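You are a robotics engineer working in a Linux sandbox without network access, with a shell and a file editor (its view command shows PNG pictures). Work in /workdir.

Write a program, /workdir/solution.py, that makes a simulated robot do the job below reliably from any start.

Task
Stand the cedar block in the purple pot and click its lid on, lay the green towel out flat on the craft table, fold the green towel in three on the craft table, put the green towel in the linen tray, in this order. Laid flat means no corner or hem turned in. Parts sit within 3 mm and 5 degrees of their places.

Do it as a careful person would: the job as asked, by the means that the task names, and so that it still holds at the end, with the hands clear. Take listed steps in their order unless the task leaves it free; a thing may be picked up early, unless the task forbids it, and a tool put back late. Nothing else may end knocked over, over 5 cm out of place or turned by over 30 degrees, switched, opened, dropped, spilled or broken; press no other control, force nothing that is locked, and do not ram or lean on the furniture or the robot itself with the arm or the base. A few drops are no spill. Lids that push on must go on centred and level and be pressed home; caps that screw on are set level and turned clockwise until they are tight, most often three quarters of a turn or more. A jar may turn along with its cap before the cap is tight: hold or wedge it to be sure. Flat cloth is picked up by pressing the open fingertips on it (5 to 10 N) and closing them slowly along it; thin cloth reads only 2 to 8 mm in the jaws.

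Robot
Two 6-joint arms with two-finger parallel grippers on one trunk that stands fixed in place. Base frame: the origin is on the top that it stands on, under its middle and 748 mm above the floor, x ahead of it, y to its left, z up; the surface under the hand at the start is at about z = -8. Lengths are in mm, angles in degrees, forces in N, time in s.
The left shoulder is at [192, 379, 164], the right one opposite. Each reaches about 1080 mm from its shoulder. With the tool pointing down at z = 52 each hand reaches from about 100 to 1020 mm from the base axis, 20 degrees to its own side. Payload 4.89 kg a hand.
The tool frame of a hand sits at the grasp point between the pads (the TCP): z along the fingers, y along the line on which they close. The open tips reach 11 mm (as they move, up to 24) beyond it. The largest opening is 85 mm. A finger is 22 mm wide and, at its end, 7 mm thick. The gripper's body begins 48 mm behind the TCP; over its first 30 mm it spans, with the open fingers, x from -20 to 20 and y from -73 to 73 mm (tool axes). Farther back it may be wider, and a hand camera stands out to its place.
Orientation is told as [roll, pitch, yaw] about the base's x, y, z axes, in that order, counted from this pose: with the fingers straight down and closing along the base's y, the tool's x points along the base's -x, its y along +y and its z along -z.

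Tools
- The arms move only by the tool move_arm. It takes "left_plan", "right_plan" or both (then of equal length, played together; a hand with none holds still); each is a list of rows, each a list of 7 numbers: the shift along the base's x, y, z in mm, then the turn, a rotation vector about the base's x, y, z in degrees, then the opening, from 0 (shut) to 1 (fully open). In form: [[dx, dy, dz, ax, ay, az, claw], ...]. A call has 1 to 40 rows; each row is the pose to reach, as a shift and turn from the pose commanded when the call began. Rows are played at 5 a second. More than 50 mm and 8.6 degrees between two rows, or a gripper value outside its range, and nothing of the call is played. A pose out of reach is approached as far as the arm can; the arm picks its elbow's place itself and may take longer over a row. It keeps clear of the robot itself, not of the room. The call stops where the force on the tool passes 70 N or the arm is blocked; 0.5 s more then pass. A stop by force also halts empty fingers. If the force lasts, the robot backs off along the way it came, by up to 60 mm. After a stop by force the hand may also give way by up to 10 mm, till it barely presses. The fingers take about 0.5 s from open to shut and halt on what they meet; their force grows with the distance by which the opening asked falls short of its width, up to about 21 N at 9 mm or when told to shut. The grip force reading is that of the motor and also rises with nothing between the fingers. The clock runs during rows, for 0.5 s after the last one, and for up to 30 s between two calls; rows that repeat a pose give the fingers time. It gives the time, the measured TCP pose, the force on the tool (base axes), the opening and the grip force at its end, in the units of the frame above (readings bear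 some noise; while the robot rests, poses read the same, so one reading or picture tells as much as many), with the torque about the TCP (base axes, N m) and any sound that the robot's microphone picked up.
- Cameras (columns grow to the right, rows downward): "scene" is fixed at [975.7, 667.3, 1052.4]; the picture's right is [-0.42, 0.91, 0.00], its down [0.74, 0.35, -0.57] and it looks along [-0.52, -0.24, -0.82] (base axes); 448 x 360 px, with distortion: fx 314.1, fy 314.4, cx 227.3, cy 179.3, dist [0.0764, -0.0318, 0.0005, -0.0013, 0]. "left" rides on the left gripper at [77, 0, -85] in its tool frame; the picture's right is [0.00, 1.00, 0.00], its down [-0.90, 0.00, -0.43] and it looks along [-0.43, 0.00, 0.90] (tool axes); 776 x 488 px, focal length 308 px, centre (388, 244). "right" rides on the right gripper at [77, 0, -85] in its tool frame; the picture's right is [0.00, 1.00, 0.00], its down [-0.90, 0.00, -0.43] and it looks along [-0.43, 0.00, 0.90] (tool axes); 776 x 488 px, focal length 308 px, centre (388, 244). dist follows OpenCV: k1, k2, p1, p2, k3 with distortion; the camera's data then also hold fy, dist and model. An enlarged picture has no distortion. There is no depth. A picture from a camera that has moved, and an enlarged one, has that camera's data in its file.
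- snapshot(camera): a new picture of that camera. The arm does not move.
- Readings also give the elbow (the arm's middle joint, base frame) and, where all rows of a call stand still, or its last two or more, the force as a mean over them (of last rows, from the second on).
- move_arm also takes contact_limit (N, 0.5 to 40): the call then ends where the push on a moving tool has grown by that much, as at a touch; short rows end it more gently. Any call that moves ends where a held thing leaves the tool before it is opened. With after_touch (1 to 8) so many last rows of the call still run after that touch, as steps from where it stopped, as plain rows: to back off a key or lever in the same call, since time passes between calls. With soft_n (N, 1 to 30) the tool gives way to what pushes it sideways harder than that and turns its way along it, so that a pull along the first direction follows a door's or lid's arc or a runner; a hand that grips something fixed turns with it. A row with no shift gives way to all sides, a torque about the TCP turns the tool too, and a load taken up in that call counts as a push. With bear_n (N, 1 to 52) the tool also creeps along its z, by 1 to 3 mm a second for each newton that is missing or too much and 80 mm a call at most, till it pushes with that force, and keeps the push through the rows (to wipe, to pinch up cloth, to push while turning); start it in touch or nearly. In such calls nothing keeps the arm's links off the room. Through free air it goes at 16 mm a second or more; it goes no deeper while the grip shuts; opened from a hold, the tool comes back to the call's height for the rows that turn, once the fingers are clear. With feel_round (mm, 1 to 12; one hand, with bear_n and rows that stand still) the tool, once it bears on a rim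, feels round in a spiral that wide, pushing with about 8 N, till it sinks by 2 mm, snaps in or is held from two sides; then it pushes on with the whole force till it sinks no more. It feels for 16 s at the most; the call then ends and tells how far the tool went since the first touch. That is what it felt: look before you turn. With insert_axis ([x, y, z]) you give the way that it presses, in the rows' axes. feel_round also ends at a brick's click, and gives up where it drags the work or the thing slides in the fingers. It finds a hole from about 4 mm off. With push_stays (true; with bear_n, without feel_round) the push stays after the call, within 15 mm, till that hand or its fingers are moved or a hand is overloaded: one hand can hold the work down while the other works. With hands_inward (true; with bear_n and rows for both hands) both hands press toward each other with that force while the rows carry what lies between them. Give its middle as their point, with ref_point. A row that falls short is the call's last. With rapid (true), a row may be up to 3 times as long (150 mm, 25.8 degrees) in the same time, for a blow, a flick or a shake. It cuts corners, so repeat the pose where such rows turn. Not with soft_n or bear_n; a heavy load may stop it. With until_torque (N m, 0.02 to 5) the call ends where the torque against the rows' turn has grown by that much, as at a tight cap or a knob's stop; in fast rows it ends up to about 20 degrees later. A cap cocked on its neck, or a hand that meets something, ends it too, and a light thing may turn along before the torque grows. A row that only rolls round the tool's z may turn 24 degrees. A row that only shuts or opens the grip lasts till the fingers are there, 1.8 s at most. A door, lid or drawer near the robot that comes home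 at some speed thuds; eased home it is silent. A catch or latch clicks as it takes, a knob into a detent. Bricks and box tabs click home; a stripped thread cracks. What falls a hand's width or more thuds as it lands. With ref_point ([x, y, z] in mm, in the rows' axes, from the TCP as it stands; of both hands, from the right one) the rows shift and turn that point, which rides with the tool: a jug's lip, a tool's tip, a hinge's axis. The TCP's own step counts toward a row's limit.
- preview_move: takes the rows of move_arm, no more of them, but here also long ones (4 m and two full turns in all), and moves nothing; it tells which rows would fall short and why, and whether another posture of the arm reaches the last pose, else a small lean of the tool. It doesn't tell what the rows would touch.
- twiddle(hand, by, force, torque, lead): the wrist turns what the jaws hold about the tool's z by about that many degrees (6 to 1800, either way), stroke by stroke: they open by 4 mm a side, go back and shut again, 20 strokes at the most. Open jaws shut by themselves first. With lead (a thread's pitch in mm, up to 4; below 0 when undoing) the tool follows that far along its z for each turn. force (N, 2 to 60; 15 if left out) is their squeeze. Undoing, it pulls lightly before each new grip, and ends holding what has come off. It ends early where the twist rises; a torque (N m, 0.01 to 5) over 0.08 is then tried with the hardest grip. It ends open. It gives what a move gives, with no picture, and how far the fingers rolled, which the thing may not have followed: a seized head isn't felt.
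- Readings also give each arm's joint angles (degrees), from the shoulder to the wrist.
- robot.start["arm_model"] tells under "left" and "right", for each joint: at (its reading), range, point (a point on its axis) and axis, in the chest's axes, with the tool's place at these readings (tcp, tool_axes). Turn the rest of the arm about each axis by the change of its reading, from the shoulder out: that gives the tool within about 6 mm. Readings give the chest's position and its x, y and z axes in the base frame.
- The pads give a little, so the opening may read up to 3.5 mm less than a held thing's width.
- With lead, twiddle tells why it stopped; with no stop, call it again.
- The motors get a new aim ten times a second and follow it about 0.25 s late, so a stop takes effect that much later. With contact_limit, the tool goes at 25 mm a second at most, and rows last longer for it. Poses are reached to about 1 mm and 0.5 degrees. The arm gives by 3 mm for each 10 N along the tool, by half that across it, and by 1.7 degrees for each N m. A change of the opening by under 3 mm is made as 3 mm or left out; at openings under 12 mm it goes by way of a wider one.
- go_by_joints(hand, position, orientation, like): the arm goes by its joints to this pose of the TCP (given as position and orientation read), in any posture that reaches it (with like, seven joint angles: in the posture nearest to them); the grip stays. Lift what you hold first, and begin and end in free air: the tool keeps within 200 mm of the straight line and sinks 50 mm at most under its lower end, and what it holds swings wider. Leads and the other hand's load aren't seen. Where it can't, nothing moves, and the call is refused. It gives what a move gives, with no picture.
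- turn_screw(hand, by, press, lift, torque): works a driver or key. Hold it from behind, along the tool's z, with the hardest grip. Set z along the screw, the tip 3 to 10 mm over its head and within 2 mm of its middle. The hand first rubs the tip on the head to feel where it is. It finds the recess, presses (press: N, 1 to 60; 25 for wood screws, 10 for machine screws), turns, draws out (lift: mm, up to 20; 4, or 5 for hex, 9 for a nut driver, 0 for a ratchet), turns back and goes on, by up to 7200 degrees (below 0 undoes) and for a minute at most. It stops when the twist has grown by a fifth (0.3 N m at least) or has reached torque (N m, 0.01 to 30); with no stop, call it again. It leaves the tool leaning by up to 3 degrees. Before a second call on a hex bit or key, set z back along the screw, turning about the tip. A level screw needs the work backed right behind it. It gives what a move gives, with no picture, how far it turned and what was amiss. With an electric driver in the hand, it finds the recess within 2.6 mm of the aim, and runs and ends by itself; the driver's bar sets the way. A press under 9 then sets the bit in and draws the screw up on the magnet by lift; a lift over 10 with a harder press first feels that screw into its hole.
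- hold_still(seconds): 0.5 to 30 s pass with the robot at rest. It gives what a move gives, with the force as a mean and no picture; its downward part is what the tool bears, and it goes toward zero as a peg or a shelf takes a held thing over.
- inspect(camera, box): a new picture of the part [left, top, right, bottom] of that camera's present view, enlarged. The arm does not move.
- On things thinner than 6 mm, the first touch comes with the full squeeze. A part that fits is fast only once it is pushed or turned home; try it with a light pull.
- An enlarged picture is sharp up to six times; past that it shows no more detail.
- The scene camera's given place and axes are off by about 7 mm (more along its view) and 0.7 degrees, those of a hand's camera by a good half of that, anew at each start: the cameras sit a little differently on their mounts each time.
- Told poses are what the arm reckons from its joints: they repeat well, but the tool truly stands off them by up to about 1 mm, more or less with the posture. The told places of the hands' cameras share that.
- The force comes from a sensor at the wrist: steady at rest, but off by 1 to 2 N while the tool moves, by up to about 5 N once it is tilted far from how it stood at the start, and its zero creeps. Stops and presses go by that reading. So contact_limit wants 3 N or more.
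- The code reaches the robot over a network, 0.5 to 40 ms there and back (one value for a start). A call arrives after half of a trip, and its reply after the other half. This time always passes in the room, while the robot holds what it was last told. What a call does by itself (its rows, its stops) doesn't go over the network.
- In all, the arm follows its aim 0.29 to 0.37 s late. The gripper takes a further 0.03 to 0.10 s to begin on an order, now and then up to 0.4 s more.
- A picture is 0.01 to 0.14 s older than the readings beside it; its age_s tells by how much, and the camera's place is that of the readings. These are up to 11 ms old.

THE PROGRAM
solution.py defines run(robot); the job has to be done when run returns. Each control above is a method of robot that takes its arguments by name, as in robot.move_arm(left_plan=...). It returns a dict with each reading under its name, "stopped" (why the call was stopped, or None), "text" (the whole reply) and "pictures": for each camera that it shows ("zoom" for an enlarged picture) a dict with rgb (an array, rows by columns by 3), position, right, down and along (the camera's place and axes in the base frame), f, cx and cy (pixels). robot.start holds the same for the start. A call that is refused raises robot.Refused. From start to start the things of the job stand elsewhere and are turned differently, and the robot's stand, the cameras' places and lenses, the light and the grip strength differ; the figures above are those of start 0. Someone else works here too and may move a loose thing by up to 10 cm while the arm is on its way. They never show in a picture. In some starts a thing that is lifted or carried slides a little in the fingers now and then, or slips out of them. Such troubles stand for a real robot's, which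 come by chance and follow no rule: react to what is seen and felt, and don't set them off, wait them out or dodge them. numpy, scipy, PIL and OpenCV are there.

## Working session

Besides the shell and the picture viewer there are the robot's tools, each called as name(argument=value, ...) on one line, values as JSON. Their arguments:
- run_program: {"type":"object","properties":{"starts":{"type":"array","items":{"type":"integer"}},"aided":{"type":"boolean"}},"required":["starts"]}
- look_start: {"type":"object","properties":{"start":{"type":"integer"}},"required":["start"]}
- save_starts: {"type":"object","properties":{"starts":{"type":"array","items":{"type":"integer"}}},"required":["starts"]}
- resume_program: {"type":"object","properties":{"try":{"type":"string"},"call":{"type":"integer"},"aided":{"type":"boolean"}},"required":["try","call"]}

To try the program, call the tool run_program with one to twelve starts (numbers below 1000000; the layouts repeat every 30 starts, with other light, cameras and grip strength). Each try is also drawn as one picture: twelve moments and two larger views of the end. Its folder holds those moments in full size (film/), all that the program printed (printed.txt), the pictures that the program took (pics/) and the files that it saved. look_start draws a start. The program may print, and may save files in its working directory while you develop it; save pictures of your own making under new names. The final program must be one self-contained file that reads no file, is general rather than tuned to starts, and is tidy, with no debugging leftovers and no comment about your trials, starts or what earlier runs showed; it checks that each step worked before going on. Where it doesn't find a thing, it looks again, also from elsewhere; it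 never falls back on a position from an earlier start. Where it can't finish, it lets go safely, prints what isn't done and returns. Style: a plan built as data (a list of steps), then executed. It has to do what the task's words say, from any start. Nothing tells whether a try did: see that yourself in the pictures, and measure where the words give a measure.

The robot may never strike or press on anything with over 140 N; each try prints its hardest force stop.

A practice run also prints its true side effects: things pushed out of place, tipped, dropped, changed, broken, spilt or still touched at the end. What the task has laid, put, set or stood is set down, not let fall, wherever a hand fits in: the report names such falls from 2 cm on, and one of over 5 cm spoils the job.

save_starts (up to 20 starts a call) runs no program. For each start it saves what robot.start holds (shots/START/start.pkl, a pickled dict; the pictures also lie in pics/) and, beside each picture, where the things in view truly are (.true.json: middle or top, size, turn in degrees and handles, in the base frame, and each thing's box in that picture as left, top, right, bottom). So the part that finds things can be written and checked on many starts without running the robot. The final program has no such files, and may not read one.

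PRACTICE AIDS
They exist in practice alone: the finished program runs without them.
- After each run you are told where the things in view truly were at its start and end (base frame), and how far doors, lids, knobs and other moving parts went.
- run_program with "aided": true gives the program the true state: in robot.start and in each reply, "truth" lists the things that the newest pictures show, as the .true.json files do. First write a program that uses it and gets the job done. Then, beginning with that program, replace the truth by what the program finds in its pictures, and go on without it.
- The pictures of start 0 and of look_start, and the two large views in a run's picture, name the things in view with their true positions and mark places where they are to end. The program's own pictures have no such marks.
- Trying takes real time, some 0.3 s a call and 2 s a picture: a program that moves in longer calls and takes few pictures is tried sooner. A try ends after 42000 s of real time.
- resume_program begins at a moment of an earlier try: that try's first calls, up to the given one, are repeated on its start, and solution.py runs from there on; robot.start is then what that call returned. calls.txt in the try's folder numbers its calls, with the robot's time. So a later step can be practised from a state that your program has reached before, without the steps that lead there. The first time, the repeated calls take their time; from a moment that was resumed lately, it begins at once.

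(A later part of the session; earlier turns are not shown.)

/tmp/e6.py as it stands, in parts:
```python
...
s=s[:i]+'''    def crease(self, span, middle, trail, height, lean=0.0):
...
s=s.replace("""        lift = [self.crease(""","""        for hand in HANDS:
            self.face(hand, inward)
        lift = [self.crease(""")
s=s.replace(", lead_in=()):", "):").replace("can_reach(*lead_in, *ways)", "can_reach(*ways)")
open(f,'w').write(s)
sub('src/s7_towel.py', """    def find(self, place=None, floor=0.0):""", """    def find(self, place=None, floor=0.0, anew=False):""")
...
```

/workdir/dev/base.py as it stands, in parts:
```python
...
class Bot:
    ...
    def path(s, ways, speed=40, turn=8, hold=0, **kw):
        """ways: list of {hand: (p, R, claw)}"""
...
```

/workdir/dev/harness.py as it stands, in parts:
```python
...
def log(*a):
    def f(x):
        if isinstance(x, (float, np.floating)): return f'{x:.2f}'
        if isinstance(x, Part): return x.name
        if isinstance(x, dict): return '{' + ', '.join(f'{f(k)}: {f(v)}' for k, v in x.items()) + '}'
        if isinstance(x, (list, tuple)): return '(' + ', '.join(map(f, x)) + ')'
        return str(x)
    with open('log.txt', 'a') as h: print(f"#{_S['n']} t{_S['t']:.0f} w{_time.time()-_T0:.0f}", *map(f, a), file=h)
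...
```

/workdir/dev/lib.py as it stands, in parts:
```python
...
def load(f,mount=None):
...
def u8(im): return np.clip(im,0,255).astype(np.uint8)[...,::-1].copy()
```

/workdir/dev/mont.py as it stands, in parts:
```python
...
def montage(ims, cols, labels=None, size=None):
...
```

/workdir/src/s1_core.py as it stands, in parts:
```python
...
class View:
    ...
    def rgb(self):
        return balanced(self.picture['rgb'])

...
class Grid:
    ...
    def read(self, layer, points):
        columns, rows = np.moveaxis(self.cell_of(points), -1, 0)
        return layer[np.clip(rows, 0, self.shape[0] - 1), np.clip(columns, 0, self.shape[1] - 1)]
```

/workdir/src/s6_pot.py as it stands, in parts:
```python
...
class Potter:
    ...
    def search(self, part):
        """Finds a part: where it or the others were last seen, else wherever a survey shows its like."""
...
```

```bash
cd /workdir && sh dev/sum.sh 039; sed -n '/STEP find room/,$p' runs/039_start210/log.txt | cut -c1-420 | head -40
```

```text
== 209 [426. 30.], [1. 0.]
   |LAY [0.30] p4.4 p3.6 s571 
   !#141 lay the towel out flat the corner next to the held one was not found
   |LAY [0.68] 
   !#156 lay the towel out flat the corner is not where it was
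   |LAY [0.68] p4.4/4.4 [1.00] f6 |F1 p4.8/4.4 [0.67] 
   !#185 fold its far third over the first fold came out crooked
   |LAY [0.67] p4.4/4.0 [1.00] f5 |F1 p4.4/4.8 [0.67] f12 |F2 p4.4/4.0 [0.32] f12 |STOW 
   !#244 put it in the linen tray the linen tray was not found
   |LAY [0.32] p7.6/8.4 [0.32] p8.0/11.2 [0.36] p6.4 p7.6 s300 s306 p4.0 s426 s440 s450 p4.4 s567 
   !#347 lay the towel out flat the corner next to the held one was not found
  
== 210 [434. 20.], [ 1. -0.1]
   |LAY [0.28] p6.0 p6.8 
   R#125 left  row 13 (row 13: the arm would meet the other arm; short by 4.0 mm and 0.0 degrees) 
   !#125 lay the towel out flat a pose was out of reach
   |LAY [0.48] p6.5 p5.2 
   R#156 left  row 13 (row 13: the arm would meet the other arm; short by 3.0 mm and 0.0 degrees) 
   !#156 lay the towel out flat a pose was out of reach
   |LAY [0.46] 
   R#174 left  row 29 (row 29: joint 6 at its end (1 is at the shoulder); short by 21.0 mm and 1.0 degrees) 
   !#174 lay the towel out flat a pose was out of reach
  
== 212 [386. 0.], [1. 0.]
   |LAY [0.26] p8.1 p5.9 s555 p3.9 s250 [0.99] f16 p4.5/6.4 [1.00] f5 |F1 p5.9/5.9 [0.69] f8 |F2 p5.9/5.9 [0.34] f9 |STOW [0.34] p16.5/11.2 [0.34] f8
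== 217 [418. -40.], [1. 0.]
   |LAY [0.24] p4.8 p4.0 s552 
   !#133 lay the towel out flat the corner next to the held one was not found
   |LAY [0.39] p4.4 p4.0 s572 p3.2 s253 [0.99] f14 p4.4/6.4 [0.99] f12 |F1 p5.2/6.8 [0.65] f18 |F2 p4.0/4.8 [0.34] f11 |STOW [0.34] p9.6/7.6 [0.33] f16
#99 t144 w185 STEP find room for the towel
#103 t152 w196 lane ([434.  20.], [ 1.  -0.1], 500.00, 300.00) tray ([ 349.3 -318.8], [ 1.  -0.3], 366.00, 236.00)
#103 t152 w196 STEP lay the towel out flat
#107 t161 w206    T ((349, 12, 1), (403, -55, 1), (434, -18, 5), (513, 234, 11)) 0.28 71.00
#107 t161 w206 outline 1 ([446.9  83.2], [0.8 0.6], 290.70, 205.76) (([406.8 -65.4], 111.08), ([466.1 -31.9], 106.05), ([512.6 235.7], 90.04), ([322.5 115.5], 130.60))
#107 t161 w206 flat? True True
#107 t161 w206 flaw [-175.  -105.4 -253.1 -265.2 -352.3 -252.8] 34.05 0.29
#111 t167 w214 corner left [507.4 225.7] -121.24 98.91
#111 t167 w214    T ((349, 12, 1), (403, -55, 1), (434, -18, 5), (513, 234, 11)) 0.28 71.00
#114 t177 w238 pinch {left: (6.00, [488.3 192.1   0.3])}
#120 t196 w307 corner right [348.4 -56.8] 21.51 93.44
#120 t196 w307    T ((446, 157, 1), (343, -39, 3), (725, -89, 13), (749, -6, 278)) 0.43 278.00
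#123 t203 w341 pinch {right: (6.80, [382.7 -43.1   4. ])}
#125 t211 w377    REACH left hand out of reach, approached as far as the arm can: row 13 (row 13: the arm would meet the other arm; short by 4.0 mm and 0.0 degrees)
#125 t211 w377 TROUBLE lay the towel out flat a pose was out of reach
#126 t211 w378    T ((288, 98, 134), (196, 52, 307), (596, -55, 81), (708, -4, 328)) 0.31 333.00
#134 t234 w453 STEP lay the towel out flat
#138 t241 w460    T ((399, 114, 1), (197, 18, 1), (458, -91, 5), (647, 3, 11)) 0.48 43.00
#138 t241 w460 outline 1 ([401.7   6.3], [1.  0.3], 468.56, 228.44) (([466.2 -91.5], 96.47), ([596.2 -55.6], 114.17), ([646.5   1.7], 102.12), ([423.  130.5], 129.89), ([160.7  44.5], 115.79))
#138 t241 w460 flat? True True
#138 t241 w460 flaw [-193.3 -197.2  -82.5  -54.1  -86.6 -195.5] 75.92 0.48
#142 t249 w467 corner left [643.5  -0.2] -176.76 107.05
#142 t249 w467    T ((399, 114, 1), (197, 18, 1), (458, -91, 5), (647, 3, 11)) 0.48 43.00
#145 t258 w492 pinch {left: (6.50, [604.1  -3.    0.6])}
#151 t277 w560 corner right [338.   19.5] 16.44 94.44
#151 t277 w560    T ((503, 1, 5), (337, 18, 2), (741, -113, 34), (750, 2, 275)) 0.41 275.00
#154 t285 w588 pinch {right: (5.20, [374.7  31.    0.8])}
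#156 t292 w625    REACH left hand out of reach, approached as far as the arm can: row 13 (row 13: the arm would meet the other arm; short by 3.0 mm and 0.0 degrees)
#156 t292 w625 TROUBLE lay the towel out flat a pose was out of reach
#157 t292 w626    T ((328, 114, 96), (192, 36, 316), (589, -86, 107), (714, 4, 325)) 0.38 325.00
#165 t315 w706 STEP lay the towel out flat
#169 t323 w712    T ((401, 77, 2), (163, 32, 1), (420, -24, 1), (649, 15, 9)) 0.46 47.00
#169 t323 w712 outline 1 ([413.   59.9], [ 0.9 -0.3], 473.93, 212.71) (([163.7  32.9], 102.28), ([538.2 -87.6], 126.01), ([647.4  16.6], 106.70), ([489.9  96. ], 144.24), ([408.6 173.1], 105.16))
#169 t323 w712 flat? True True
#169 t323 w712 flaw [-144.7 -152.7  -72.2  -95.8 -197.7  -88.6] 75.94 0.46
#173 t331 w719 corner left [161.   28.5] 30.40 96.64
#173 t331 w719    T ((401, 77, 2), (163, 32, 1), (420, -24, 1), (649, 15, 9)) 0.46 47.00
#174 t338 w724    REACH left hand out of reach, approached as far as the arm can: row 29 (row 29: joint 6 at its end (1 is at the shoulder); short by 21.0 mm and 1.0 degrees)
#174 t338 w724 TROUBLE lay the towel out flat a pose was out of reach
#175 t338 w724    T ((401, 77, 2), (163, 32, 1), (420, -24, 1), (649, 15, 9)) 0.46 47.00
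```

```bash
cd /workdir && cat dev/lib.py dev/mont.py; sed -n '/STEP find room/,$p' runs/039_start209/log.txt | grep -v "flat?" | cut -c1-200 | sed -n 1,62p; ls runs/039_start209/pics/*.png | sed 's/.*pics.//; s/.png//' | tr '\n' ' '
```

```text
import glob,json,sys,re,os
sys.path.insert(0,'/workdir/dev')
from mont import montage
for f in sorted(glob.glob('/workdir/src/s[0-8]*.py')): exec(open(f).read())
def log(*a): pass
def save(*a): pass
np.set_printoptions(precision=1,suppress=True,linewidth=200)
def load(f,mount=None):
    p=json.load(open(f[:-3]+'json')); p={k:np.array(v) if isinstance(v,list) else v for k,v in p.items()}
    p['rgb']=cv2.imread(f)[:,:,::-1].copy()
    if mount is None:
        mount=np.zeros(6)
        lg=os.path.dirname(f)+'/../log.txt'
        if 'right' in f and os.path.exists(lg):
            m=re.search(r'calib \d \[([^\]]*)\]',open(lg).read())
            if m: mount=np.array(m.group(1).split(),float)
    return View(p,mount)
def table_of(d):
    return float(re.search(r'table (-?[\d.]+)',open(d+'/log.txt').read()).group(1))
def u8(im): return np.clip(im,0,255).astype(np.uint8)[...,::-1].copy()
import cv2, numpy as np, sys
def montage(ims, cols, labels=None, size=None):
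    if size: ims=[cv2.resize(i,size,interpolation=cv2.INTER_AREA if i.shape[1]>size[0] else cv2.INTER_CUBIC) for i in ims]
    h=max(i.shape[0] for i in ims); w=max(i.shape[1] for i in ims)
    rows=(len(ims)+cols-1)//cols
    out=np.zeros((rows*h,cols*w,3),np.uint8)
    for k,i in enumerate(ims):
        if i.ndim==2: i=cv2.cvtColor(i,cv2.COLOR_GRAY2BGR)
        y,x=(k//cols)*h,(k%cols)*w
        out[y:y+i.shape[0],x:x+i.shape[1]]=i
        if labels:
            cv2.putText(out,str(labels[k]),(x+4,y+18),0,0.55,(0,0,0),3); cv2.putText(out,str(labels[k]),(x+4,y+18),0,0.55,(0,255,255),1)
    return out
if __name__=='__main__':
    out=sys.argv[1]; cols=int(sys.argv[2]); w=int(sys.argv[3]); fs=sys.argv[4:]
    ims=[cv2.imread(f) for f in fs]
    ims=[cv2.resize(i,(w,int(i.shape[0]*w/i.shape[1])),interpolation=cv2.INTER_AREA if i.shape[1]>w else cv2.INTER_CUBIC) for i in ims]
    cv2.imwrite(out,montage(ims,cols,['/'.join(f.split('/')[-3:]).replace('/pics','').replace('.png','') for f in fs]))
#102 t148 w147 STEP find room for the towel
#106 t156 w155 lane ([426.  30.], [1. 0.], 500.00, 300.00) tray ([ 445.  -393.8], [0.1 1. ], 366.00, 236.00)
#106 t156 w155 STEP lay the towel out flat
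#113 t167 w165    T ((340, 51, -3), (403, -9, -3), (454, 28, 1), (496, 287, 5)) 0.30 74.00
#113 t167 w165 outline 2 ([437.3 121.8], [0.9 0.5], 259.70, 238.54) (([363.9 -13.2], 115.18), ([423.3 -13.8], 117.34), ([477.5  12.8], 84.02), ([494.4 285. ], 92.29), ([419.2 238.7], 131.99), ([291.2 
#113 t167 w165 flaw [ -92.7 -131.9 -238.1 -302.4 -335.  -248.3] 42.82 0.30
#117 t174 w171 corner left [495.6 287.8] -110.83 94.00
#117 t174 w171    T ((340, 51, -3), (403, -9, -3), (454, 28, 1), (496, 287, 5)) 0.30 74.00
#120 t184 w192 pinch {left: (4.40, [482.2 250.8  -3. ])}
#126 t202 w251 corner right [307.3  49.1] 23.06 101.20
#126 t202 w251    T ((532, 46, -3), (305, 49, -3), (780, -47, -4), (750, 30, 275)) 0.33 275.00
#129 t210 w279 pinch {right: (3.60, [342.1  64.6  -2.7])}
#131 t218 w321 stretch False 571.02
#141 t235 w384 TROUBLE lay the towel out flat the corner next to the held one was not found
#142 t235 w385    T ((328, -17, 1), (176, 42, -3), (613, -119, -3), (732, 125, 50)) 0.67 50.00
#145 t238 w390 STEP lay the towel out flat
#149 t245 w396    T ((328, -17, 1), (176, 42, -3), (613, -119, -3), (745, 142, 6)) 0.68 19.00
#149 t245 w396 outline 1 ([405.7  47.4], [1.  0.1], 455.14, 212.83) (([177.5  40.5], 97.15), ([492.1 -22.6], 52.28), ([451.   31.3], 60.25), ([431.5  86.7], 76.38), ([373.2 108. ], 139.57), ([618.4 17
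#149 t245 w396 flaw [ -44.  -194.9  -93.4 -168.2 -253.6 -113.4] 84.36 0.23
#156 t255 w405 TROUBLE lay the towel out flat the corner is not where it was
#157 t255 w405    T ((328, -17, 1), (176, 42, -3), (613, -119, -3), (745, 142, 6)) 0.68 19.00
#157 t255 w405 STEP lay the towel out flat
#161 t262 w411    T ((328, -17, 1), (176, 42, -3), (613, -119, -3), (745, 142, 6)) 0.68 19.00
#161 t262 w411 outline 1 ([461.9  90.1], [ 0.9 -0.3], 507.01, 292.58) (([177.5  40.5], 97.83), ([ 614.5 -116.7], 93.10), ([747.2 143.7], 87.55), ([224.9 131.4], 118.80))
#161 t262 w411 flaw [   0.2 -189.5   28.4  -29.6 -111.9    5.1] 39.49 0.68
#164 t271 w432 pinch {left: (4.40, [711.1 146.9  -3.4]), right: (4.40, [591.1 -87.6  -2.7])}
#167 t281 w489 hanging [141.7 162.7 495.4] [ 141.2 -103.7  494.6]
#168 t281 w490    T ((183, 158, 35), (153, -123, 32), (141, -119, 494), (145, 166, 505)) 0.06 510.00
#175 t301 w551    T ((180, 171, -3), (180, -126, -3), (673, -117, -3), (672, 169, 7)) 1.00 7.00
#175 t301 w551 outline 1 ([426.8  23.1], [1. 0.], 499.98, 298.83) (([ 182. -127.], 95.61), ([ 673.7 -117.8], 95.63), ([672.8 170.9], 92.88), ([182.6 167.4], 97.58))
#175 t301 w551 flaw [-4.6  2.4 -2.2 -2.2 -5.9  1. ] 5.94 1.01
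#175 t301 w551 STEP fold its far third over
#178 t311 w570 pinch {left: (4.80, [640.1 155.1  -3.4]), right: (4.40, [ 640.1 -103.1   -2.7])}
#185 t327 w612    T ((183, 170, -3), (186, -127, -3), (350, -121, 10), (347, 169, 3)) 0.67 14.00
#185 t327 w612 outline 1 ([305.2  21.9], [ 0. -1.], 299.42, 242.16) (([186.5  37. ], 123.95), ([214.3 -19. ], 88.88), ([ 205.  -124.6], 73.86), ([ 349.1 -124.1], 109.54), ([389.  -36.7], 52.78), ([372
#185 t327 w612 flaw [-150.1  -53.9  -33.4  -41.6  -79.6 -110.4] 57.87 0.48
#185 t327 w612 TROUBLE fold its far third over the first fold came out crooked
#186 t327 w612    T ((183, 170, -3), (186, -127, -3), (350, -121, 10), (347, 169, 3)) 0.67 14.00
#186 t327 w612 STEP lay the towel out flat
#189 t328 w614    T ((183, 170, -3), (186, -127, -3), (350, -121, 10), (347, 169, 3)) 0.67 14.00
#189 t328 w614 outline 1 ([346.7  22.6], [1. 0.], 330.43, 307.61) (([ 187.6 -127.6], 97.36), ([ 511.7 -127.4], 85.55), ([505.9 177.2], 90.48), ([185.9 167.4], 98.07))
#189 t328 w614 flaw [  11.4    3.  -172.4 -169.9 -134.5 -132.8] 5.26 0.68
#192 t338 w638 pinch {left: (4.40, [221.7 153.4  -3.4]), right: (4.00, [ 223.3 -112.8   -2.9])}
#195 t348 w692 hanging [711.3 164.2 495.3] [ 710.6 -103.7  495.1]
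#196 t348 w693    T ((710, 177, 496), (707, -108, 505), (704, -113, 34), (713, 178, 35)) 0.05 513.00
#203 t368 w747    T ((173, 175, -3), (176, -113, -3), (670, -114, -3), (666, 182, 0)) 1.00 2.00
#203 t368 w747 outline 1 ([424.2  30.3], [1. 0.], 497.95, 298.68) (([ 177.7 -115.7], 96.74), ([ 669.7 -113.7], 97.14), ([664.  181.2], 94.07), ([174.5 171. ], 98.93))
#203 t368 w747 flaw [ 0.3 -3.7 -4.1 -0.6 -2.4 -3.4] 5.02 1.01
#203 t368 w747 STEP fold its far third over
#206 t376 w762 pinch {left: (4.40, [632.4 165.1  -3.2]), right: (4.80, [636.6 -98.3  -2.7])}
#213 t392 w799    T ((174, 176, -3), (179, -115, -3), (346, -116, 6), (345, 177, 13)) 0.67 15.00
#213 t392 w799 outline 1 ([341.6  29.1], [1. 0.], 330.27, 309.01) (([ 180.7 -117.2], 99.31), ([ 507.2 -120.8], 86.67), ([502.2 183.6], 89.42), ([176.6 173.1], 100.57))
#213 t392 w799 flaw [12.4 -1.7 -9.5 -8.7 -2.2 -4.3] 4.47 1.01
#213 t392 w799 STEP fold its near third over
#216 t400 w818 pinch {left: (4.40, [212.  158.6  -3.3]), right: (4.00, [ 215.5 -102.4   -2.8])}
#223 t416 w855    T ((497, 177, 27), (499, -112, 24), (364, -116, 17), (369, 178, 15)) 0.32 27.00
#223 t416 w855 outline 1 ([424.5  30.1], [ 0. -1.], 309.56, 160.54) (([ 349.1 -122.1], 90.87), ([ 504.1 -119.4], 88.37), ([500.8 181.2], 95.82), ([346.5 181.5], 94.93))
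#223 t416 w855 flaw [ -9.6 -10.4   8.5  11.6   3.8   4.4] 3.25 0.98
#223 t416 w855 STEP put it in the linen tray
#244 t453 w886 TROUBLE put it in the linen tray the linen tray was not found
#245 t453 w887    T ((497, 177, 27), (499, -112, 24), (364, -116, 17), (369, 178, 15)) 0.32 27.00
#245 t453 w887 STEP lay the towel out flat
000_left 000_right 000_scene 002_left 003_right 014_right 017_right 021_right 024_right 028_right 031_right 035_right 039_right 042_right 050_right 060_right 063_right 079_right 082_right 085_right 089_right 092_right 096_right 103_right 113_right 124_right 127_left 128_right 133_right 136_right 141_left 152_right 166_right 169_right 170_scene 177_right 182_left 185_left 186_scene 190_right 198_scene 206_right 217_right 218_scene 221_right 229_scene 237_right 248_right 259_right 262_right 264_left 265_right 270_right 272_left 273_right 277_right 279_left 280_right 282_scene 285_right 292_scene 299_right 307_scene 314_right 318_left 328_right 331_right 338_right 341_right 358_left 375_right 388_right 391_right 392_scene 
```

```bash
cd /workdir && cat > dev/q1.py <<'EOF'
exec(open('dev/lib.py').read())
d='runs/039_start209/pics/'
ims=[];L=[]
for n in ('217_right','221_right','177_right','190_right','262_right','128_right'):
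    v=load(d+n+'.png'); raw=v.picture['rgb']
    g=v.rgb.mean((0,1))/raw.mean((0,1))
    ims+= [u8(raw),u8(v.rgb)]; L+=[n,str(np.round(g,2).tolist())]
    print(n,np.round(g,2).tolist())
cv2.imwrite('view/a.png',montage(ims,4,[l[:9] for l in L],(388,244)))
EOF
python3 dev/q1.py
```

```text
217_right [0.69, 0.69, 0.72]
221_right [0.67, 0.68, 0.71]
177_right [0.68, 0.68, 0.7]
190_right [0.7, 0.7, 0.72]
262_right [0.67, 0.63, 0.66]
128_right [0.67, 0.66, 0.7]
```

View /workdir/view/a.png

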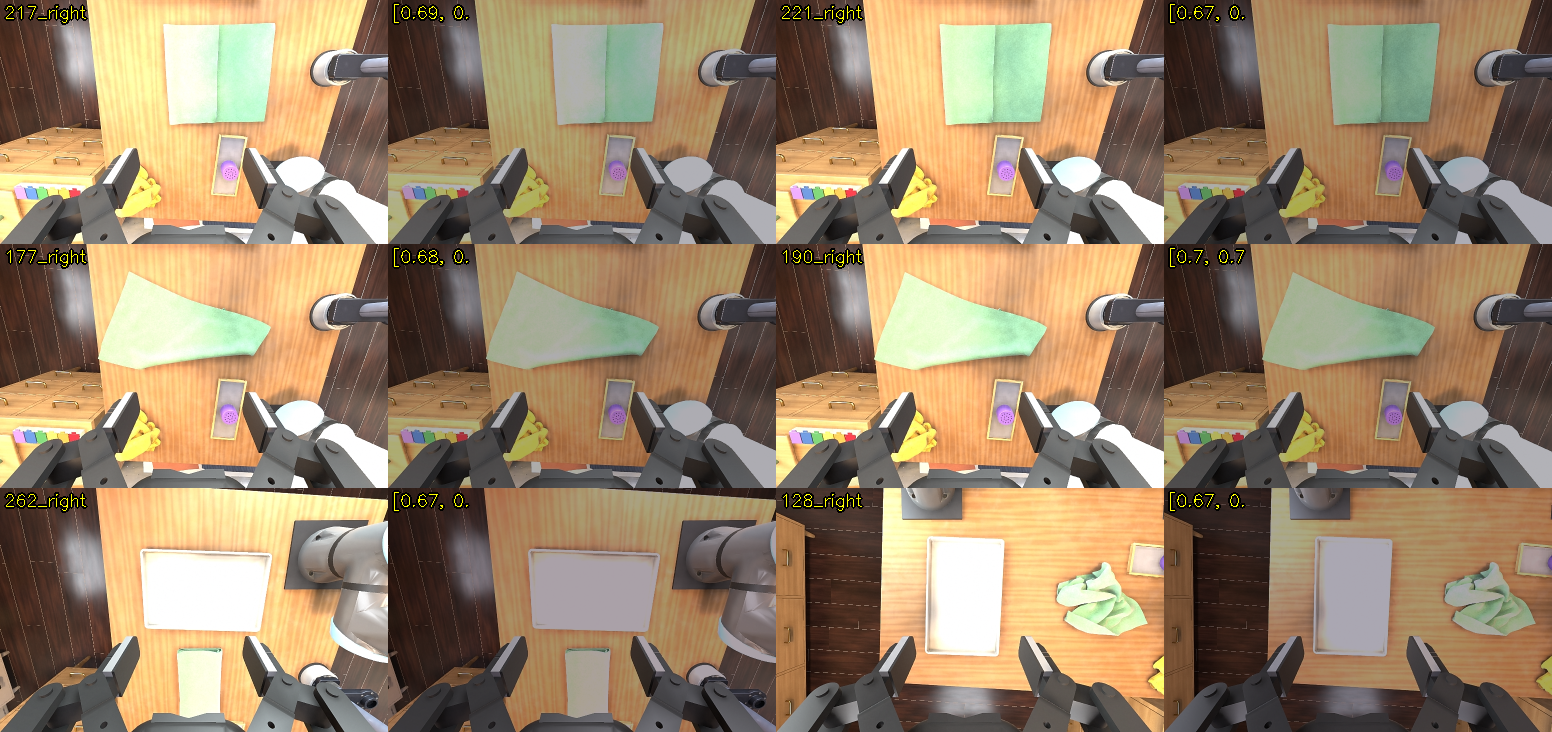

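```bash
cd /workdir && cat > dev/q2.py <<'EOF'
import glob,cv2,numpy as np,json,collections,re,pickle
from multiprocessing import Pool
def one(f):
    j=json.load(open(f[:-3]+'json'))
    if j['position'][2]<280: return None
    im=cv2.imread(f)[::4,::4,::-1].astype(float); s=im[:73].reshape(-1,3); r,g,b=s.T
    w=s[(r>1.03*g)&(g>1.12*b)&(g<2.2*b)&(r>90)]
    if len(w)<500: return None
    return f,np.median(w,0),im.mean(),j['position'][2]
fs=[f for f in glob.glob('runs/*/pics/*.png') if 'scene' not in f and 'zoom' not in f and '/000_' not in f]
R=[r for r in Pool(8).map(one,fs) if r]
pickle.dump(R,open('dev/expo.pkl','wb'))
D=collections.defaultdict(list)
for f,w,m,z in R: D[re.search(r'start(\d+)',f).group(1),f[-9:-4].strip('_')].append([*w,m])
rows=sorted(((np.median(v,0),np.max(v,0)[1],k,len(v)) for k,v in D.items()),key=lambda r:-r[0][1])
print(len(R),len(rows))
for r in rows[:14]+rows[len(rows)//2:len(rows)//2+2]+rows[-6:]: print(r[2],r[0].round(),r[1],r[3])
EOF
python3 dev/q2.py; nproc; cat > solution.py <<'EOF'
import numpy as np
def run(robot):
    for i in range(5):
        p=robot.snapshot(camera='right')['pictures']['right']; print(p['rgb'][60:230,340:420].mean((0,1)).round(), p['rgb'].mean().round())
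    for box in ([200,0,620,280],[200,0,620,280],[0,0,776,488],[300,30,560,260]):
        r=robot.inspect(camera='right',box=box); p=r['pictures']['zoom']; print(box,p['rgb'].shape,p['f'],p['cx'],p['cy'],np.median(p['rgb'],(0,1)))
    print(r['text'])
EOF
```

```text
1154 104
('209', 'right') [254. 195. 128. 155.] 219.0 79
('7', 'right') [210. 154. 103. 126.] 159.0 2
('156', 'left') [214. 154. 104. 144.] 161.0 5
('162', 'right') [207. 154.  99. 134.] 165.0 21
('158', 'left') [208. 151.  99. 142.] 182.0 12
('153', 'left') [201. 151. 102. 143.] 155.0 7
('176', 'left') [198. 147.  94. 126.] 155.0 4
('32', 'right') [199. 146.  96. 110.] 147.0 2
('53', 'right') [196. 146.  94. 119.] 152.0 2
('109', 'right') [210. 145.  92. 111.] 153.0 2
('177', 'right') [186. 145.  96. 127.] 156.0 13
('171', 'right') [184. 144.  99. 125.] 166.0 12
('213', 'right') [204. 143.  91. 112.] 155.0 13
('58', 'right') [182. 143. 102. 114.] 151.0 2
('164', 'right') [163. 120.  80. 103.] 136.0 28
('169', 'left') [167. 120.  82. 104.] 127.0 11
('174', 'left') [148. 100.  62.  92.] 109.0 3
('164', 'left') [139.  99.  66.  96.] 111.0 7
('157', 'right') [140.  97.  61.  85.] 100.0 2
('216', 'left') [135.  96.  62.  93.] 106.0 4
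('151', 'right') [131.  94.  63.  81.] 101.0 28
('214', 'right') [135.  92.  58.  75.] 124.0 13
2
```

resume_program(try="039_start209", call=110)

```text
start 209: the program ran to its end; ended at 165 s after 9 calls; force stops 0; side effects: none; picture: runs/040_start209/film.png
truly, at the start (base frame, mm): moth guard pot middle [298.0, 346.0, 13.0], turned -95.0 degrees; cedar block middle [289.0, 409.0, 15.0], turned 58.0 degrees; vented lid middle [290.0, 261.0, 12.0], turned -95.0 degrees; green towel middle [412.0, 104.0, 17.0], its own corners [[340.0, 51.0, -3.0], [403.0, -9.0, -3.0], [454.0, 28.0, 1.0], [496.0, 287.0, 5.0]], 30% lying open; linen top [412.0, -317.0, 0.0], turned -92.0 degrees; small yellow t-shirt middle [655.0, 429.0, 26.0], its own corners (two of the hem, then the upper outer ends) [[576.0, 430.0, -4.0], [648.0, 433.0, -4.0], [698.0, 328.0, -5.0], [605.0, 509.0, -5.0]], the middle of its top edge [737.0, 401.0, -1.0], 21% lying open; little grey board middle [298.0, 346.0, 0.0], turned -95.0 degrees; linen tray middle [412.0, -317.0, 12.0], turned -92.0 degrees; sock organiser middle [555.0, -5.0, -117.0], turned -94.0 degrees; beige project tray middle [555.0, -5.0, -133.0], turned -94.0 degrees; bead organiser red lid middle [859.0, 435.0, 40.0], turned to -0.0 degrees (shut 0.0, open 110.0)
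truly, at the end (base frame, mm): moth guard pot middle [297.0, 346.0, 13.0], turned -95.0 degrees; vented lid middle [297.0, 346.0, 31.0], turned -95.0 degrees; green towel middle [412.0, 104.0, 17.0], its own corners [[340.0, 51.0, -3.0], [403.0, -9.0, -3.0], [454.0, 28.0, 1.0], [496.0, 287.0, 5.0]], 30% lying open; craft table top [340.0, 8.0, -6.0], turned -94.0 degrees; linen top [412.0, -317.0, 0.0], turned -92.0 degrees; small yellow t-shirt middle [655.0, 429.0, 26.0], its own corners (two of the hem, then the upper outer ends) [[576.0, 430.0, -4.0], [648.0, 433.0, -4.0], [698.0, 328.0, -5.0], [605.0, 509.0, -5.0]], the middle of its top edge [737.0, 401.0, -1.0], 21% lying open; little grey board middle [298.0, 346.0, 0.0], turned -95.0 degrees
truly, parts that move: bead organiser red lid turns from 0 (shut) to 110 (open) degrees: -0 at the start, -0 to -0 on the way, -0 at the end
[239. 232. 180.] 159.0
[233. 222. 169.] 151.0
[232. 220. 166.] 150.0
[236. 227. 175.] 155.0
[231. 220. 166.] 149.0
[200, 0, 620, 280] (488, 776, 3) 535.9 349.7 425.3 [234. 176. 119.]
[200, 0, 620, 280] (488, 776, 3) 535.9 349.7 425.3 [235. 177. 119.]
[0, 0, 776, 488] (488, 776, 3) 307.5 388.0 244.0 [222. 168. 118.]
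[300, 30, 560, 260] (488, 776, 3) 652.4 298.9 454.1 [238. 184. 125.]
2.12 times; it has an f, cx and cy of its own
```

```bash
cd /workdir && ls shots | wc -l; ls shots | sort -n | tail -3; ls shots/0 shots/0/pics; python3 -c "
import cv2,glob,numpy as np
for f in sorted(glob.glob('runs/040_start209/pics/*.png'))[-9:]:
    im=cv2.imread(f)[...,::-1]; print(f[-13:],np.median(im[0:280,200:620],(0,1)),np.median(im,(0,1)),im.mean().round())
"; python3 - <<'EOF'
import pickle,numpy as np
R=pickle.load(open('/workdir/dev/expo.pkl','rb'))
for k in ('039_start209','038_start214','038_start213'):
  print(k,[(f[-13:-6],int(w[1]),int(m)) for f,w,m,z in sorted(R,key=lambda r:r[0]) if k in f][:22])
EOF
```

```text
30
27
28
29
shots/0:
pics
start.pkl

shots/0/pics:
000_left.json
000_left.png
000_left.true.json
000_right.json
000_right.png
000_right.true.json
000_scene.json
000_scene.png
000_scene.true.json
135_right.png [254. 214. 145.] [238. 180. 126.] 159.0
136_right.png [253. 199. 134.] [222. 167. 117.] 151.0
137_right.png [253. 196. 132.] [219. 164. 116.] 150.0
138_right.png [254. 206. 140.] [230. 173. 122.] 155.0
139_right.png [253. 195. 132.] [218. 164. 115.] 149.0
/140_zoom.png [230. 171. 119.] [234. 176. 119.] 174.0
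/141_zoom.png [232. 172. 119.] [235. 177. 119.] 175.0
/142_zoom.png [253. 197. 134.] [222. 168. 118.] 152.0
/143_zoom.png [235. 176. 124.] [238. 184. 125.] 181.0
039_start209 [('/002_le', 119, 111), ('003_rig', 199, 150), ('/127_le', 135, 126), ('128_rig', 197, 149), ('133_rig', 208, 165), ('136_rig', 182, 140), ('/141_le', 128, 109), ('152_rig', 189, 163), ('166_rig', 203, 148), ('169_rig', 187, 144), ('177_rig', 190, 156), ('/182_le', 114, 97), ('/185_le', 131, 117), ('190_rig', 184, 151), ('206_rig', 188, 155), ('217_rig', 210, 167), ('221_rig', 190, 150), ('237_rig', 187, 154), ('248_rig', 188, 148), ('259_rig', 191, 152), ('262_rig', 209, 152), ('/264_le', 123, 119)]
038_start214 [('/002_le', 113, 113), ('003_rig', 88, 72), ('/138_le', 117, 117), ('139_rig', 90, 74), ('144_rig', 91, 70), ('/149_le', 106, 94), ('160_rig', 82, 70), ('174_rig', 91, 65), ('191_rig', 93, 74), ('207_rig', 97, 78), ('218_rig', 92, 72), ('229_rig', 89, 70), ('232_rig', 112, 93), ('235_rig', 93, 74), ('251_rig', 106, 83), ('254_rig', 124, 98)]
038_start213 [('/002_le', 114, 113), ('003_rig', 148, 125), ('/125_le', 116, 116), ('126_rig', 135, 115), ('131_rig', 155, 118), ('/135_le', 121, 104), ('147_rig', 125, 106), ('161_rig', 147, 104), ('179_rig', 136, 109), ('191_rig', 149, 114), ('202_rig', 143, 112), ('205_rig', 154, 116), ('208_rig', 139, 108), ('/214_le', 136, 130), ('215_rig', 137, 138), ('224_rig', 143, 101), ('227_rig', 149, 107)]
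```

save_starts(starts=[1000,1001,1002,1003,1004,1005,1006,1007,1008,1009,1010,1011,1012,1013,1014,1015,1016,1017,1018,1019])

```text
shots/1000: start.pkl, pics/000_scene.true.json, pics/000_right.true.json, pics/000_left.true.json
shots/1001: start.pkl, pics/000_scene.true.json, pics/000_right.true.json, pics/000_left.true.json
shots/1002: start.pkl, pics/000_scene.true.json, pics/000_right.true.json, pics/000_left.true.json
shots/1003: start.pkl, pics/000_scene.true.json, pics/000_right.true.json, pics/000_left.true.json
shots/1004: start.pkl, pics/000_scene.true.json, pics/000_right.true.json, pics/000_left.true.json
shots/1005: start.pkl, pics/000_scene.true.json, pics/000_right.true.json, pics/000_left.true.json
shots/1006: start.pkl, pics/000_scene.true.json, pics/000_right.true.json, pics/000_left.true.json
shots/1007: start.pkl, pics/000_scene.true.json, pics/000_right.true.json, pics/000_left.true.json
shots/1008: start.pkl, pics/000_scene.true.json, pics/000_right.true.json, pics/000_left.true.json
shots/1009: start.pkl, pics/000_scene.true.json, pics/000_right.true.json, pics/000_left.true.json
shots/1010: start.pkl, pics/000_scene.true.json, pics/000_right.true.json, pics/000_left.true.json
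shots/1011: start.pkl, pics/000_scene.true.json, pics/000_right.true.json, pics/000_left.true.json
shots/1012: start.pkl, pics/000_scene.true.json, pics/000_right.true.json, pics/000_left.true.json
shots/1013: start.pkl, pics/000_scene.true.json, pics/000_right.true.json, pics/000_left.true.json
shots/1014: start.pkl, pics/000_scene.true.json, pics/000_right.true.json, pics/000_left.true.json
shots/1015: start.pkl, pics/000_scene.true.json, pics/000_right.true.json, pics/000_left.true.json
shots/1016: start.pkl, pics/000_scene.true.json, pics/000_right.true.json, pics/000_left.true.json
shots/1017: start.pkl, pics/000_scene.true.json, pics/000_right.true.json, pics/000_left.true.json
shots/1018: start.pkl, pics/000_scene.true.json, pics/000_right.true.json, pics/000_left.true.json
shots/1019: start.pkl, pics/000_scene.true.json, pics/000_right.true.json, pics/000_left.true.json
```

save_starts(starts=[300,301,302,303,304,305,306,307,308,309,310,311,312,313,314,315,316,317,318,319])

```text
shots/300: start.pkl, pics/000_scene.true.json, pics/000_right.true.json, pics/000_left.true.json
shots/301: start.pkl, pics/000_scene.true.json, pics/000_right.true.json, pics/000_left.true.json
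shots/302: start.pkl, pics/000_scene.true.json, pics/000_right.true.json, pics/000_left.true.json
shots/303: start.pkl, pics/000_scene.true.json, pics/000_right.true.json, pics/000_left.true.json
shots/304: start.pkl, pics/000_scene.true.json, pics/000_right.true.json, pics/000_left.true.json
shots/305: start.pkl, pics/000_scene.true.json, pics/000_right.true.json, pics/000_left.true.json
shots/306: start.pkl, pics/000_scene.true.json, pics/000_right.true.json, pics/000_left.true.json
shots/307: start.pkl, pics/000_scene.true.json, pics/000_right.true.json, pics/000_left.true.json
shots/308: start.pkl, pics/000_scene.true.json, pics/000_right.true.json, pics/000_left.true.json
shots/309: start.pkl, pics/000_scene.true.json, pics/000_right.true.json, pics/000_left.true.json
shots/310: start.pkl, pics/000_scene.true.json, pics/000_right.true.json, pics/000_left.true.json
shots/311: start.pkl, pics/000_scene.true.json, pics/000_right.true.json, pics/000_left.true.json
shots/312: start.pkl, pics/000_scene.true.json, pics/000_right.true.json, pics/000_left.true.json
shots/313: start.pkl, pics/000_scene.true.json, pics/000_right.true.json, pics/000_left.true.json
shots/314: start.pkl, pics/000_scene.true.json, pics/000_right.true.json, pics/000_left.true.json
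shots/315: start.pkl, pics/000_scene.true.json, pics/000_right.true.json, pics/000_left.true.json
shots/316: start.pkl, pics/000_scene.true.json, pics/000_right.true.json, pics/000_left.true.json
shots/317: start.pkl, pics/000_scene.true.json, pics/000_right.true.json, pics/000_left.true.json
shots/318: start.pkl, pics/000_scene.true.json, pics/000_right.true.json, pics/000_left.true.json
shots/319: start.pkl, pics/000_scene.true.json, pics/000_right.true.json, pics/000_left.true.json
```

save_starts(starts=[320,321,322,323,324,325,326,327,328,329,330,331,332,333,334,335,336,337,338,339])

```text
shots/320: start.pkl, pics/000_scene.true.json, pics/000_right.true.json, pics/000_left.true.json
shots/321: start.pkl, pics/000_scene.true.json, pics/000_right.true.json, pics/000_left.true.json
shots/322: start.pkl, pics/000_scene.true.json, pics/000_right.true.json, pics/000_left.true.json
shots/323: start.pkl, pics/000_scene.true.json, pics/000_right.true.json, pics/000_left.true.json
shots/324: start.pkl, pics/000_scene.true.json, pics/000_right.true.json, pics/000_left.true.json
shots/325: start.pkl, pics/000_scene.true.json, pics/000_right.true.json, pics/000_left.true.json
shots/326: start.pkl, pics/000_scene.true.json, pics/000_right.true.json, pics/000_left.true.json
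shots/327: start.pkl, pics/000_scene.true.json, pics/000_right.true.json, pics/000_left.true.json
shots/328: start.pkl, pics/000_scene.true.json, pics/000_right.true.json, pics/000_left.true.json
shots/329: start.pkl, pics/000_scene.true.json, pics/000_right.true.json, pics/000_left.true.json
shots/330: start.pkl, pics/000_scene.true.json, pics/000_right.true.json, pics/000_left.true.json
shots/331: start.pkl, pics/000_scene.true.json, pics/000_right.true.json, pics/000_left.true.json
shots/332: start.pkl, pics/000_scene.true.json, pics/000_right.true.json, pics/000_left.true.json
shots/333: start.pkl, pics/000_scene.true.json, pics/000_right.true.json, pics/000_left.true.json
shots/334: start.pkl, pics/000_scene.true.json, pics/000_right.true.json, pics/000_left.true.json
shots/335: start.pkl, pics/000_scene.true.json, pics/000_right.true.json, pics/000_left.true.json
shots/336: start.pkl, pics/000_scene.true.json, pics/000_right.true.json, pics/000_left.true.json
shots/337: start.pkl, pics/000_scene.true.json, pics/000_right.true.json, pics/000_left.true.json
shots/338: start.pkl, pics/000_scene.true.json, pics/000_right.true.json, pics/000_left.true.json
shots/339: start.pkl, pics/000_scene.true.json, pics/000_right.true.json, pics/000_left.true.json
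```

save_starts(starts=[340,341,342,343,344,345,346,347,348,349,350,351,352,353,354,355,356,357,358,359])

```text
shots/340: start.pkl, pics/000_scene.true.json, pics/000_right.true.json, pics/000_left.true.json
shots/341: start.pkl, pics/000_scene.true.json, pics/000_right.true.json, pics/000_left.true.json
shots/342: start.pkl, pics/000_scene.true.json, pics/000_right.true.json, pics/000_left.true.json
shots/343: start.pkl, pics/000_scene.true.json, pics/000_right.true.json, pics/000_left.true.json
shots/344: start.pkl, pics/000_scene.true.json, pics/000_right.true.json, pics/000_left.true.json
shots/345: start.pkl, pics/000_scene.true.json, pics/000_right.true.json, pics/000_left.true.json
shots/346: start.pkl, pics/000_scene.true.json, pics/000_right.true.json, pics/000_left.true.json
shots/347: start.pkl, pics/000_scene.true.json, pics/000_right.true.json, pics/000_left.true.json
shots/348: start.pkl, pics/000_scene.true.json, pics/000_right.true.json, pics/000_left.true.json
shots/349: start.pkl, pics/000_scene.true.json, pics/000_right.true.json, pics/000_left.true.json
shots/350: start.pkl, pics/000_scene.true.json, pics/000_right.true.json, pics/000_left.true.json
shots/351: start.pkl, pics/000_scene.true.json, pics/000_right.true.json, pics/000_left.true.json
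shots/352: start.pkl, pics/000_scene.true.json, pics/000_right.true.json, pics/000_left.true.json
shots/353: start.pkl, pics/000_scene.true.json, pics/000_right.true.json, pics/000_left.true.json
shots/354: start.pkl, pics/000_scene.true.json, pics/000_right.true.json, pics/000_left.true.json
shots/355: start.pkl, pics/000_scene.true.json, pics/000_right.true.json, pics/000_left.true.json
shots/356: start.pkl, pics/000_scene.true.json, pics/000_right.true.json, pics/000_left.true.json
shots/357: start.pkl, pics/000_scene.true.json, pics/000_right.true.json, pics/000_left.true.json
shots/358: start.pkl, pics/000_scene.true.json, pics/000_right.true.json, pics/000_left.true.json
shots/359: start.pkl, pics/000_scene.true.json, pics/000_right.true.json, pics/000_left.true.json
```

```bash
cd /workdir && cat > dev/q3.py <<'EOF'
import glob,cv2,numpy as np,re,sys
sys.path.insert(0,'dev'); from mont import montage
S={}
for f in glob.glob('shots/*/pics/000_scene.png')+glob.glob('runs/*/pics/000_scene.png'):
    import json
    S.setdefault(int(re.search(r'(\d+)/pics',f).group(1)),f[:-9])
print(len(S))
ims=[];L=[]
for cam in ('scene','right','left'):
    rows=[]
    for n,p in S.items():
        im=cv2.imread(p+cam+'.png')
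        if im is None: continue
        g=im.mean(2); m=im.mean((0,1))
        rows.append((n,g.mean(),np.log(m[2]/m[0]),np.log(m[1]**2/m[0]/m[2]),np.median(np.abs(g-cv2.blur(g,(3,3)))),np.percentile(np.abs(cv2.Laplacian(g,-1)),99.5),np.percentile(g,1)))
    A=np.array(rows)
    for k,name in enumerate(('mean','r/b','green','noise','sharp','black'),1):
        o=np.argsort(A[:,k]); print(cam,name,[(int(A[i,0]),round(float(A[i,k]),2)) for i in o[:3]],round(float(np.median(A[:,k])),2),[(int(A[i,0]),round(float(A[i,k]),2)) for i in o[-4:]])
        if cam=='scene' and name in('mean','r/b','green','sharp'):
            for i in (o[0],o[-1]): ims.append(cv2.imread(S[int(A[i,0])]+cam+'.png')); L.append(f'{name}{int(A[i,0])}')
cv2.imwrite('view/a.png',montage(ims,4,L,(336,270)))
EOF
python3 dev/q3.py
```

```text
159
scene mean [(319, 89.93), (22, 90.81), (173, 91.81)] 117.29 [(109, 146.23), (1019, 150.14), (1000, 174.54), (58, 177.39)]
scene r/b [(308, 0.12), (58, 0.12), (1, 0.13)] 0.3 [(319, 0.45), (4, 0.45), (209, 0.46), (29, 0.49)]
scene green [(167, -0.09), (1007, -0.06), (17, -0.05)] 0.02 [(208, 0.08), (213, 0.09), (217, 0.09), (1018, 0.09)]
scene noise [(161, 0.74), (309, 0.74), (11, 0.85)] 1.59 [(168, 2.26), (1001, 2.3), (1019, 2.33), (356, 2.41)]
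scene sharp [(351, 74.67), (12, 77.67), (319, 78.0)] 127.0 [(5, 217.0), (340, 218.67), (335, 223.67), (1019, 237.67)]
scene black [(310, 4.33), (217, 8.0), (29, 9.67)] 22.67 [(335, 36.67), (109, 36.67), (1000, 44.33), (58, 46.33)]
right mean [(327, 75.22), (324, 77.25), (1004, 78.29)] 104.51 [(3, 136.53), (130, 144.12), (317, 144.84), (209, 159.45)]
right r/b [(355, 0.29), (175, 0.32), (317, 0.33)] 0.52 [(152, 0.72), (1016, 0.72), (354, 0.74), (217, 0.8)]
right green [(354, 0.01), (332, 0.01), (302, 0.01)] 0.08 [(327, 0.16), (319, 0.17), (29, 0.17), (1009, 0.18)]
right noise [(303, 0.41), (314, 0.44), (312, 0.44)] 0.78 [(164, 1.44), (212, 1.48), (1019, 1.48), (338, 1.48)]
right sharp [(312, 27.67), (22, 28.33), (18, 30.0)] 93.33 [(25, 247.33), (338, 251.33), (58, 258.67), (339, 278.0)]
right black [(324, 7.0), (173, 7.0), (327, 8.33)] 15.0 [(334, 22.0), (7, 22.67), (20, 23.33), (209, 25.67)]
left mean [(1019, 76.88), (350, 77.58), (174, 79.49)] 104.03 [(316, 141.67), (162, 143.74), (343, 145.2), (358, 167.11)]
left r/b [(5, 0.08), (137, 0.11), (317, 0.14)] 0.5 [(331, 0.71), (174, 0.73), (327, 0.73), (9, 0.73)]
left green [(332, -0.09), (17, -0.08), (137, -0.06)] 0.07 [(165, 0.17), (13, 0.18), (342, 0.18), (343, 0.2)]
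left noise [(348, 0.41), (354, 0.44), (330, 0.44)] 0.85 [(157, 1.41), (177, 1.41), (25, 1.44), (217, 1.44)]
left sharp [(334, 29.67), (1016, 30.33), (351, 31.33)] 85.33 [(208, 210.0), (4, 211.0), (11, 234.67), (162, 239.0)]
left black [(137, 7.0), (344, 7.67), (300, 8.33)] 15.0 [(32, 23.33), (109, 23.67), (358, 27.33), (343, 30.33)]
```

View /workdir/view/a.png

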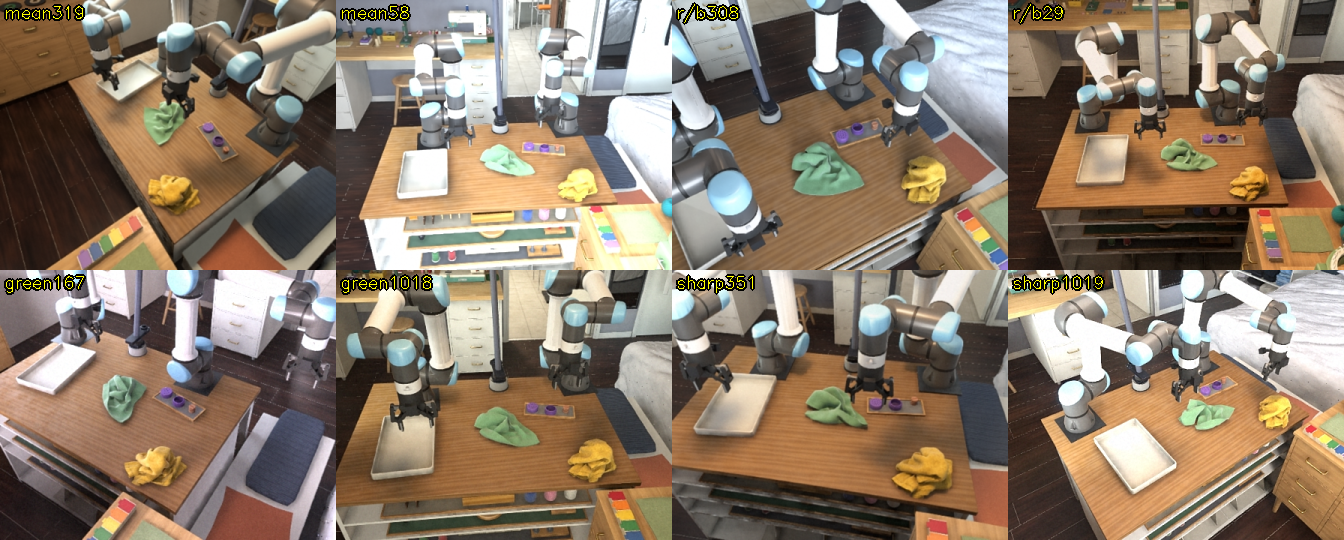

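```bash
cd /workdir && python3 - <<'EOF'
import cv2,numpy as np
def show(f,pts):
    im=cv2.blur(cv2.imread(f),(5,5))[...,::-1]; print(f[-30:],[(k,im[y,x].tolist()) for k,(x,y) in pts.items()])
show('runs/039_start209/pics/217_right.png',dict(t1=(350,80),t2=(380,150),t3=(420,200),t4=(470,150),t5=(520,100),w1=(300,100),w2=(310,200),w3=(250,50),w4=(580,50),w5=(400,20),w6=(380,300),board=(460,300),shirt=(280,390)))
show('runs/039_start209/pics/262_right.png',dict(tr=(400,180),rim=(400,127),rim2=(286,180),w=(400,60),t=(400,400)))
im=cv2.imread('runs/039_start209/pics/217_right.png')[...,::-1]; print(im[150,326:344].tolist())
im=cv2.imread('runs/039_start209/pics/262_right.png')[...,::-1]; print(im[180,278:296].tolist())
EOF
cat dev/tv.py | head -20; ls runs | sed 's/_.*//' | uniq -c | tr '\n' ' '
```

```text
39_start209/pics/217_right.png [('t1', [254, 254, 231]), ('t2', [254, 254, 239]), ('t3', [245, 254, 235]), ('t4', [198, 254, 215]), ('t5', [225, 254, 232]), ('w1', [254, 233, 154]), ('w2', [254, 244, 157]), ('w3', [255, 239, 158]), ('w4', [254, 212, 141]), ('w5', [254, 222, 153]), ('w6', [254, 224, 144]), ('board', [227, 215, 220]), ('shirt', [255, 255, 138])]
39_start209/pics/262_right.png [('tr', [255, 255, 255]), ('rim', [255, 255, 250]), ('rim2', [255, 255, 248]), ('w', [254, 229, 156]), ('t', [254, 254, 226])]
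[[254, 216, 142], [255, 210, 140], [255, 204, 138], [255, 201, 136], [252, 197, 135], [230, 187, 137], [255, 253, 222], [255, 255, 242], [255, 254, 247], [255, 254, 250], [255, 255, 250], [255, 255, 247], [254, 254, 243], [255, 255, 244], [255, 255, 246], [255, 255, 247], [255, 254, 244], [254, 255, 240]]
[[246, 166, 109], [245, 165, 107], [245, 167, 109], [241, 168, 113], [219, 165, 125], [255, 255, 239], [255, 254, 249], [255, 255, 254], [255, 255, 253], [255, 255, 249], [254, 255, 239], [255, 254, 233], [255, 253, 229], [253, 245, 221], [247, 239, 215], [255, 255, 234], [255, 254, 239], [255, 255, 246]]
# usage: tv.py 'runs/018_*' [minarea maxarea]: top views of every towel overview
exec(open('dev/lib.py').read())
ims=[];lab=[]
lo,hi=(float(sys.argv[2]),float(sys.argv[3])) if len(sys.argv)>3 else (0,2)
for d in sorted(sum((glob.glob(p) for p in sys.argv[1].split()),[])):
    z=table_of(d); last=None
    for f in sorted(glob.glob(d+'/pics/*right.png'))[8:]:
        v=load(f)
        if v.origin[2]<370 or abs(v.axes[0,0])<0.6: continue
        o,whole=find_towel([v],CLOTH_GRID,z+5,Box(np.array([380,-50]),heading(0),720,1200))
        if o is None or not lo<o.area/150000<hi: continue
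        g=Grid(o.box.centre-(280,190),o.box.centre+(280,190),1.5)
        im=u8(v.from_above(g,z+5))
        if last is not None and gap(last.centre,o.centre)<6 and abs(last.area-o.area)<3000 and int(f[-13:-10])-n<8: ims.pop(); lab.pop()
        last=o; n=int(f[-13:-10])
        ims.append(im); lab.append(d.split('start')[1]+'/'+f[-13:-10])
print(len(ims))
cv2.imwrite('view/a.png',montage(ims,min(len(ims),7),lab))
      1 003       1 004       4 005       4 006       1 007       1 008       1 009       1 010       1 011       1 012      10 013       4 014       2 015      12 016       4 017       6 018       1 019       8 020       1 021       1 022       1 023       1 024       1 025       1 026       3 027       8 028       1 029       1 030       1 031       1 032       1 033       1 034       1 035       1 036       8 037      10 038       4 039       1 040 
```

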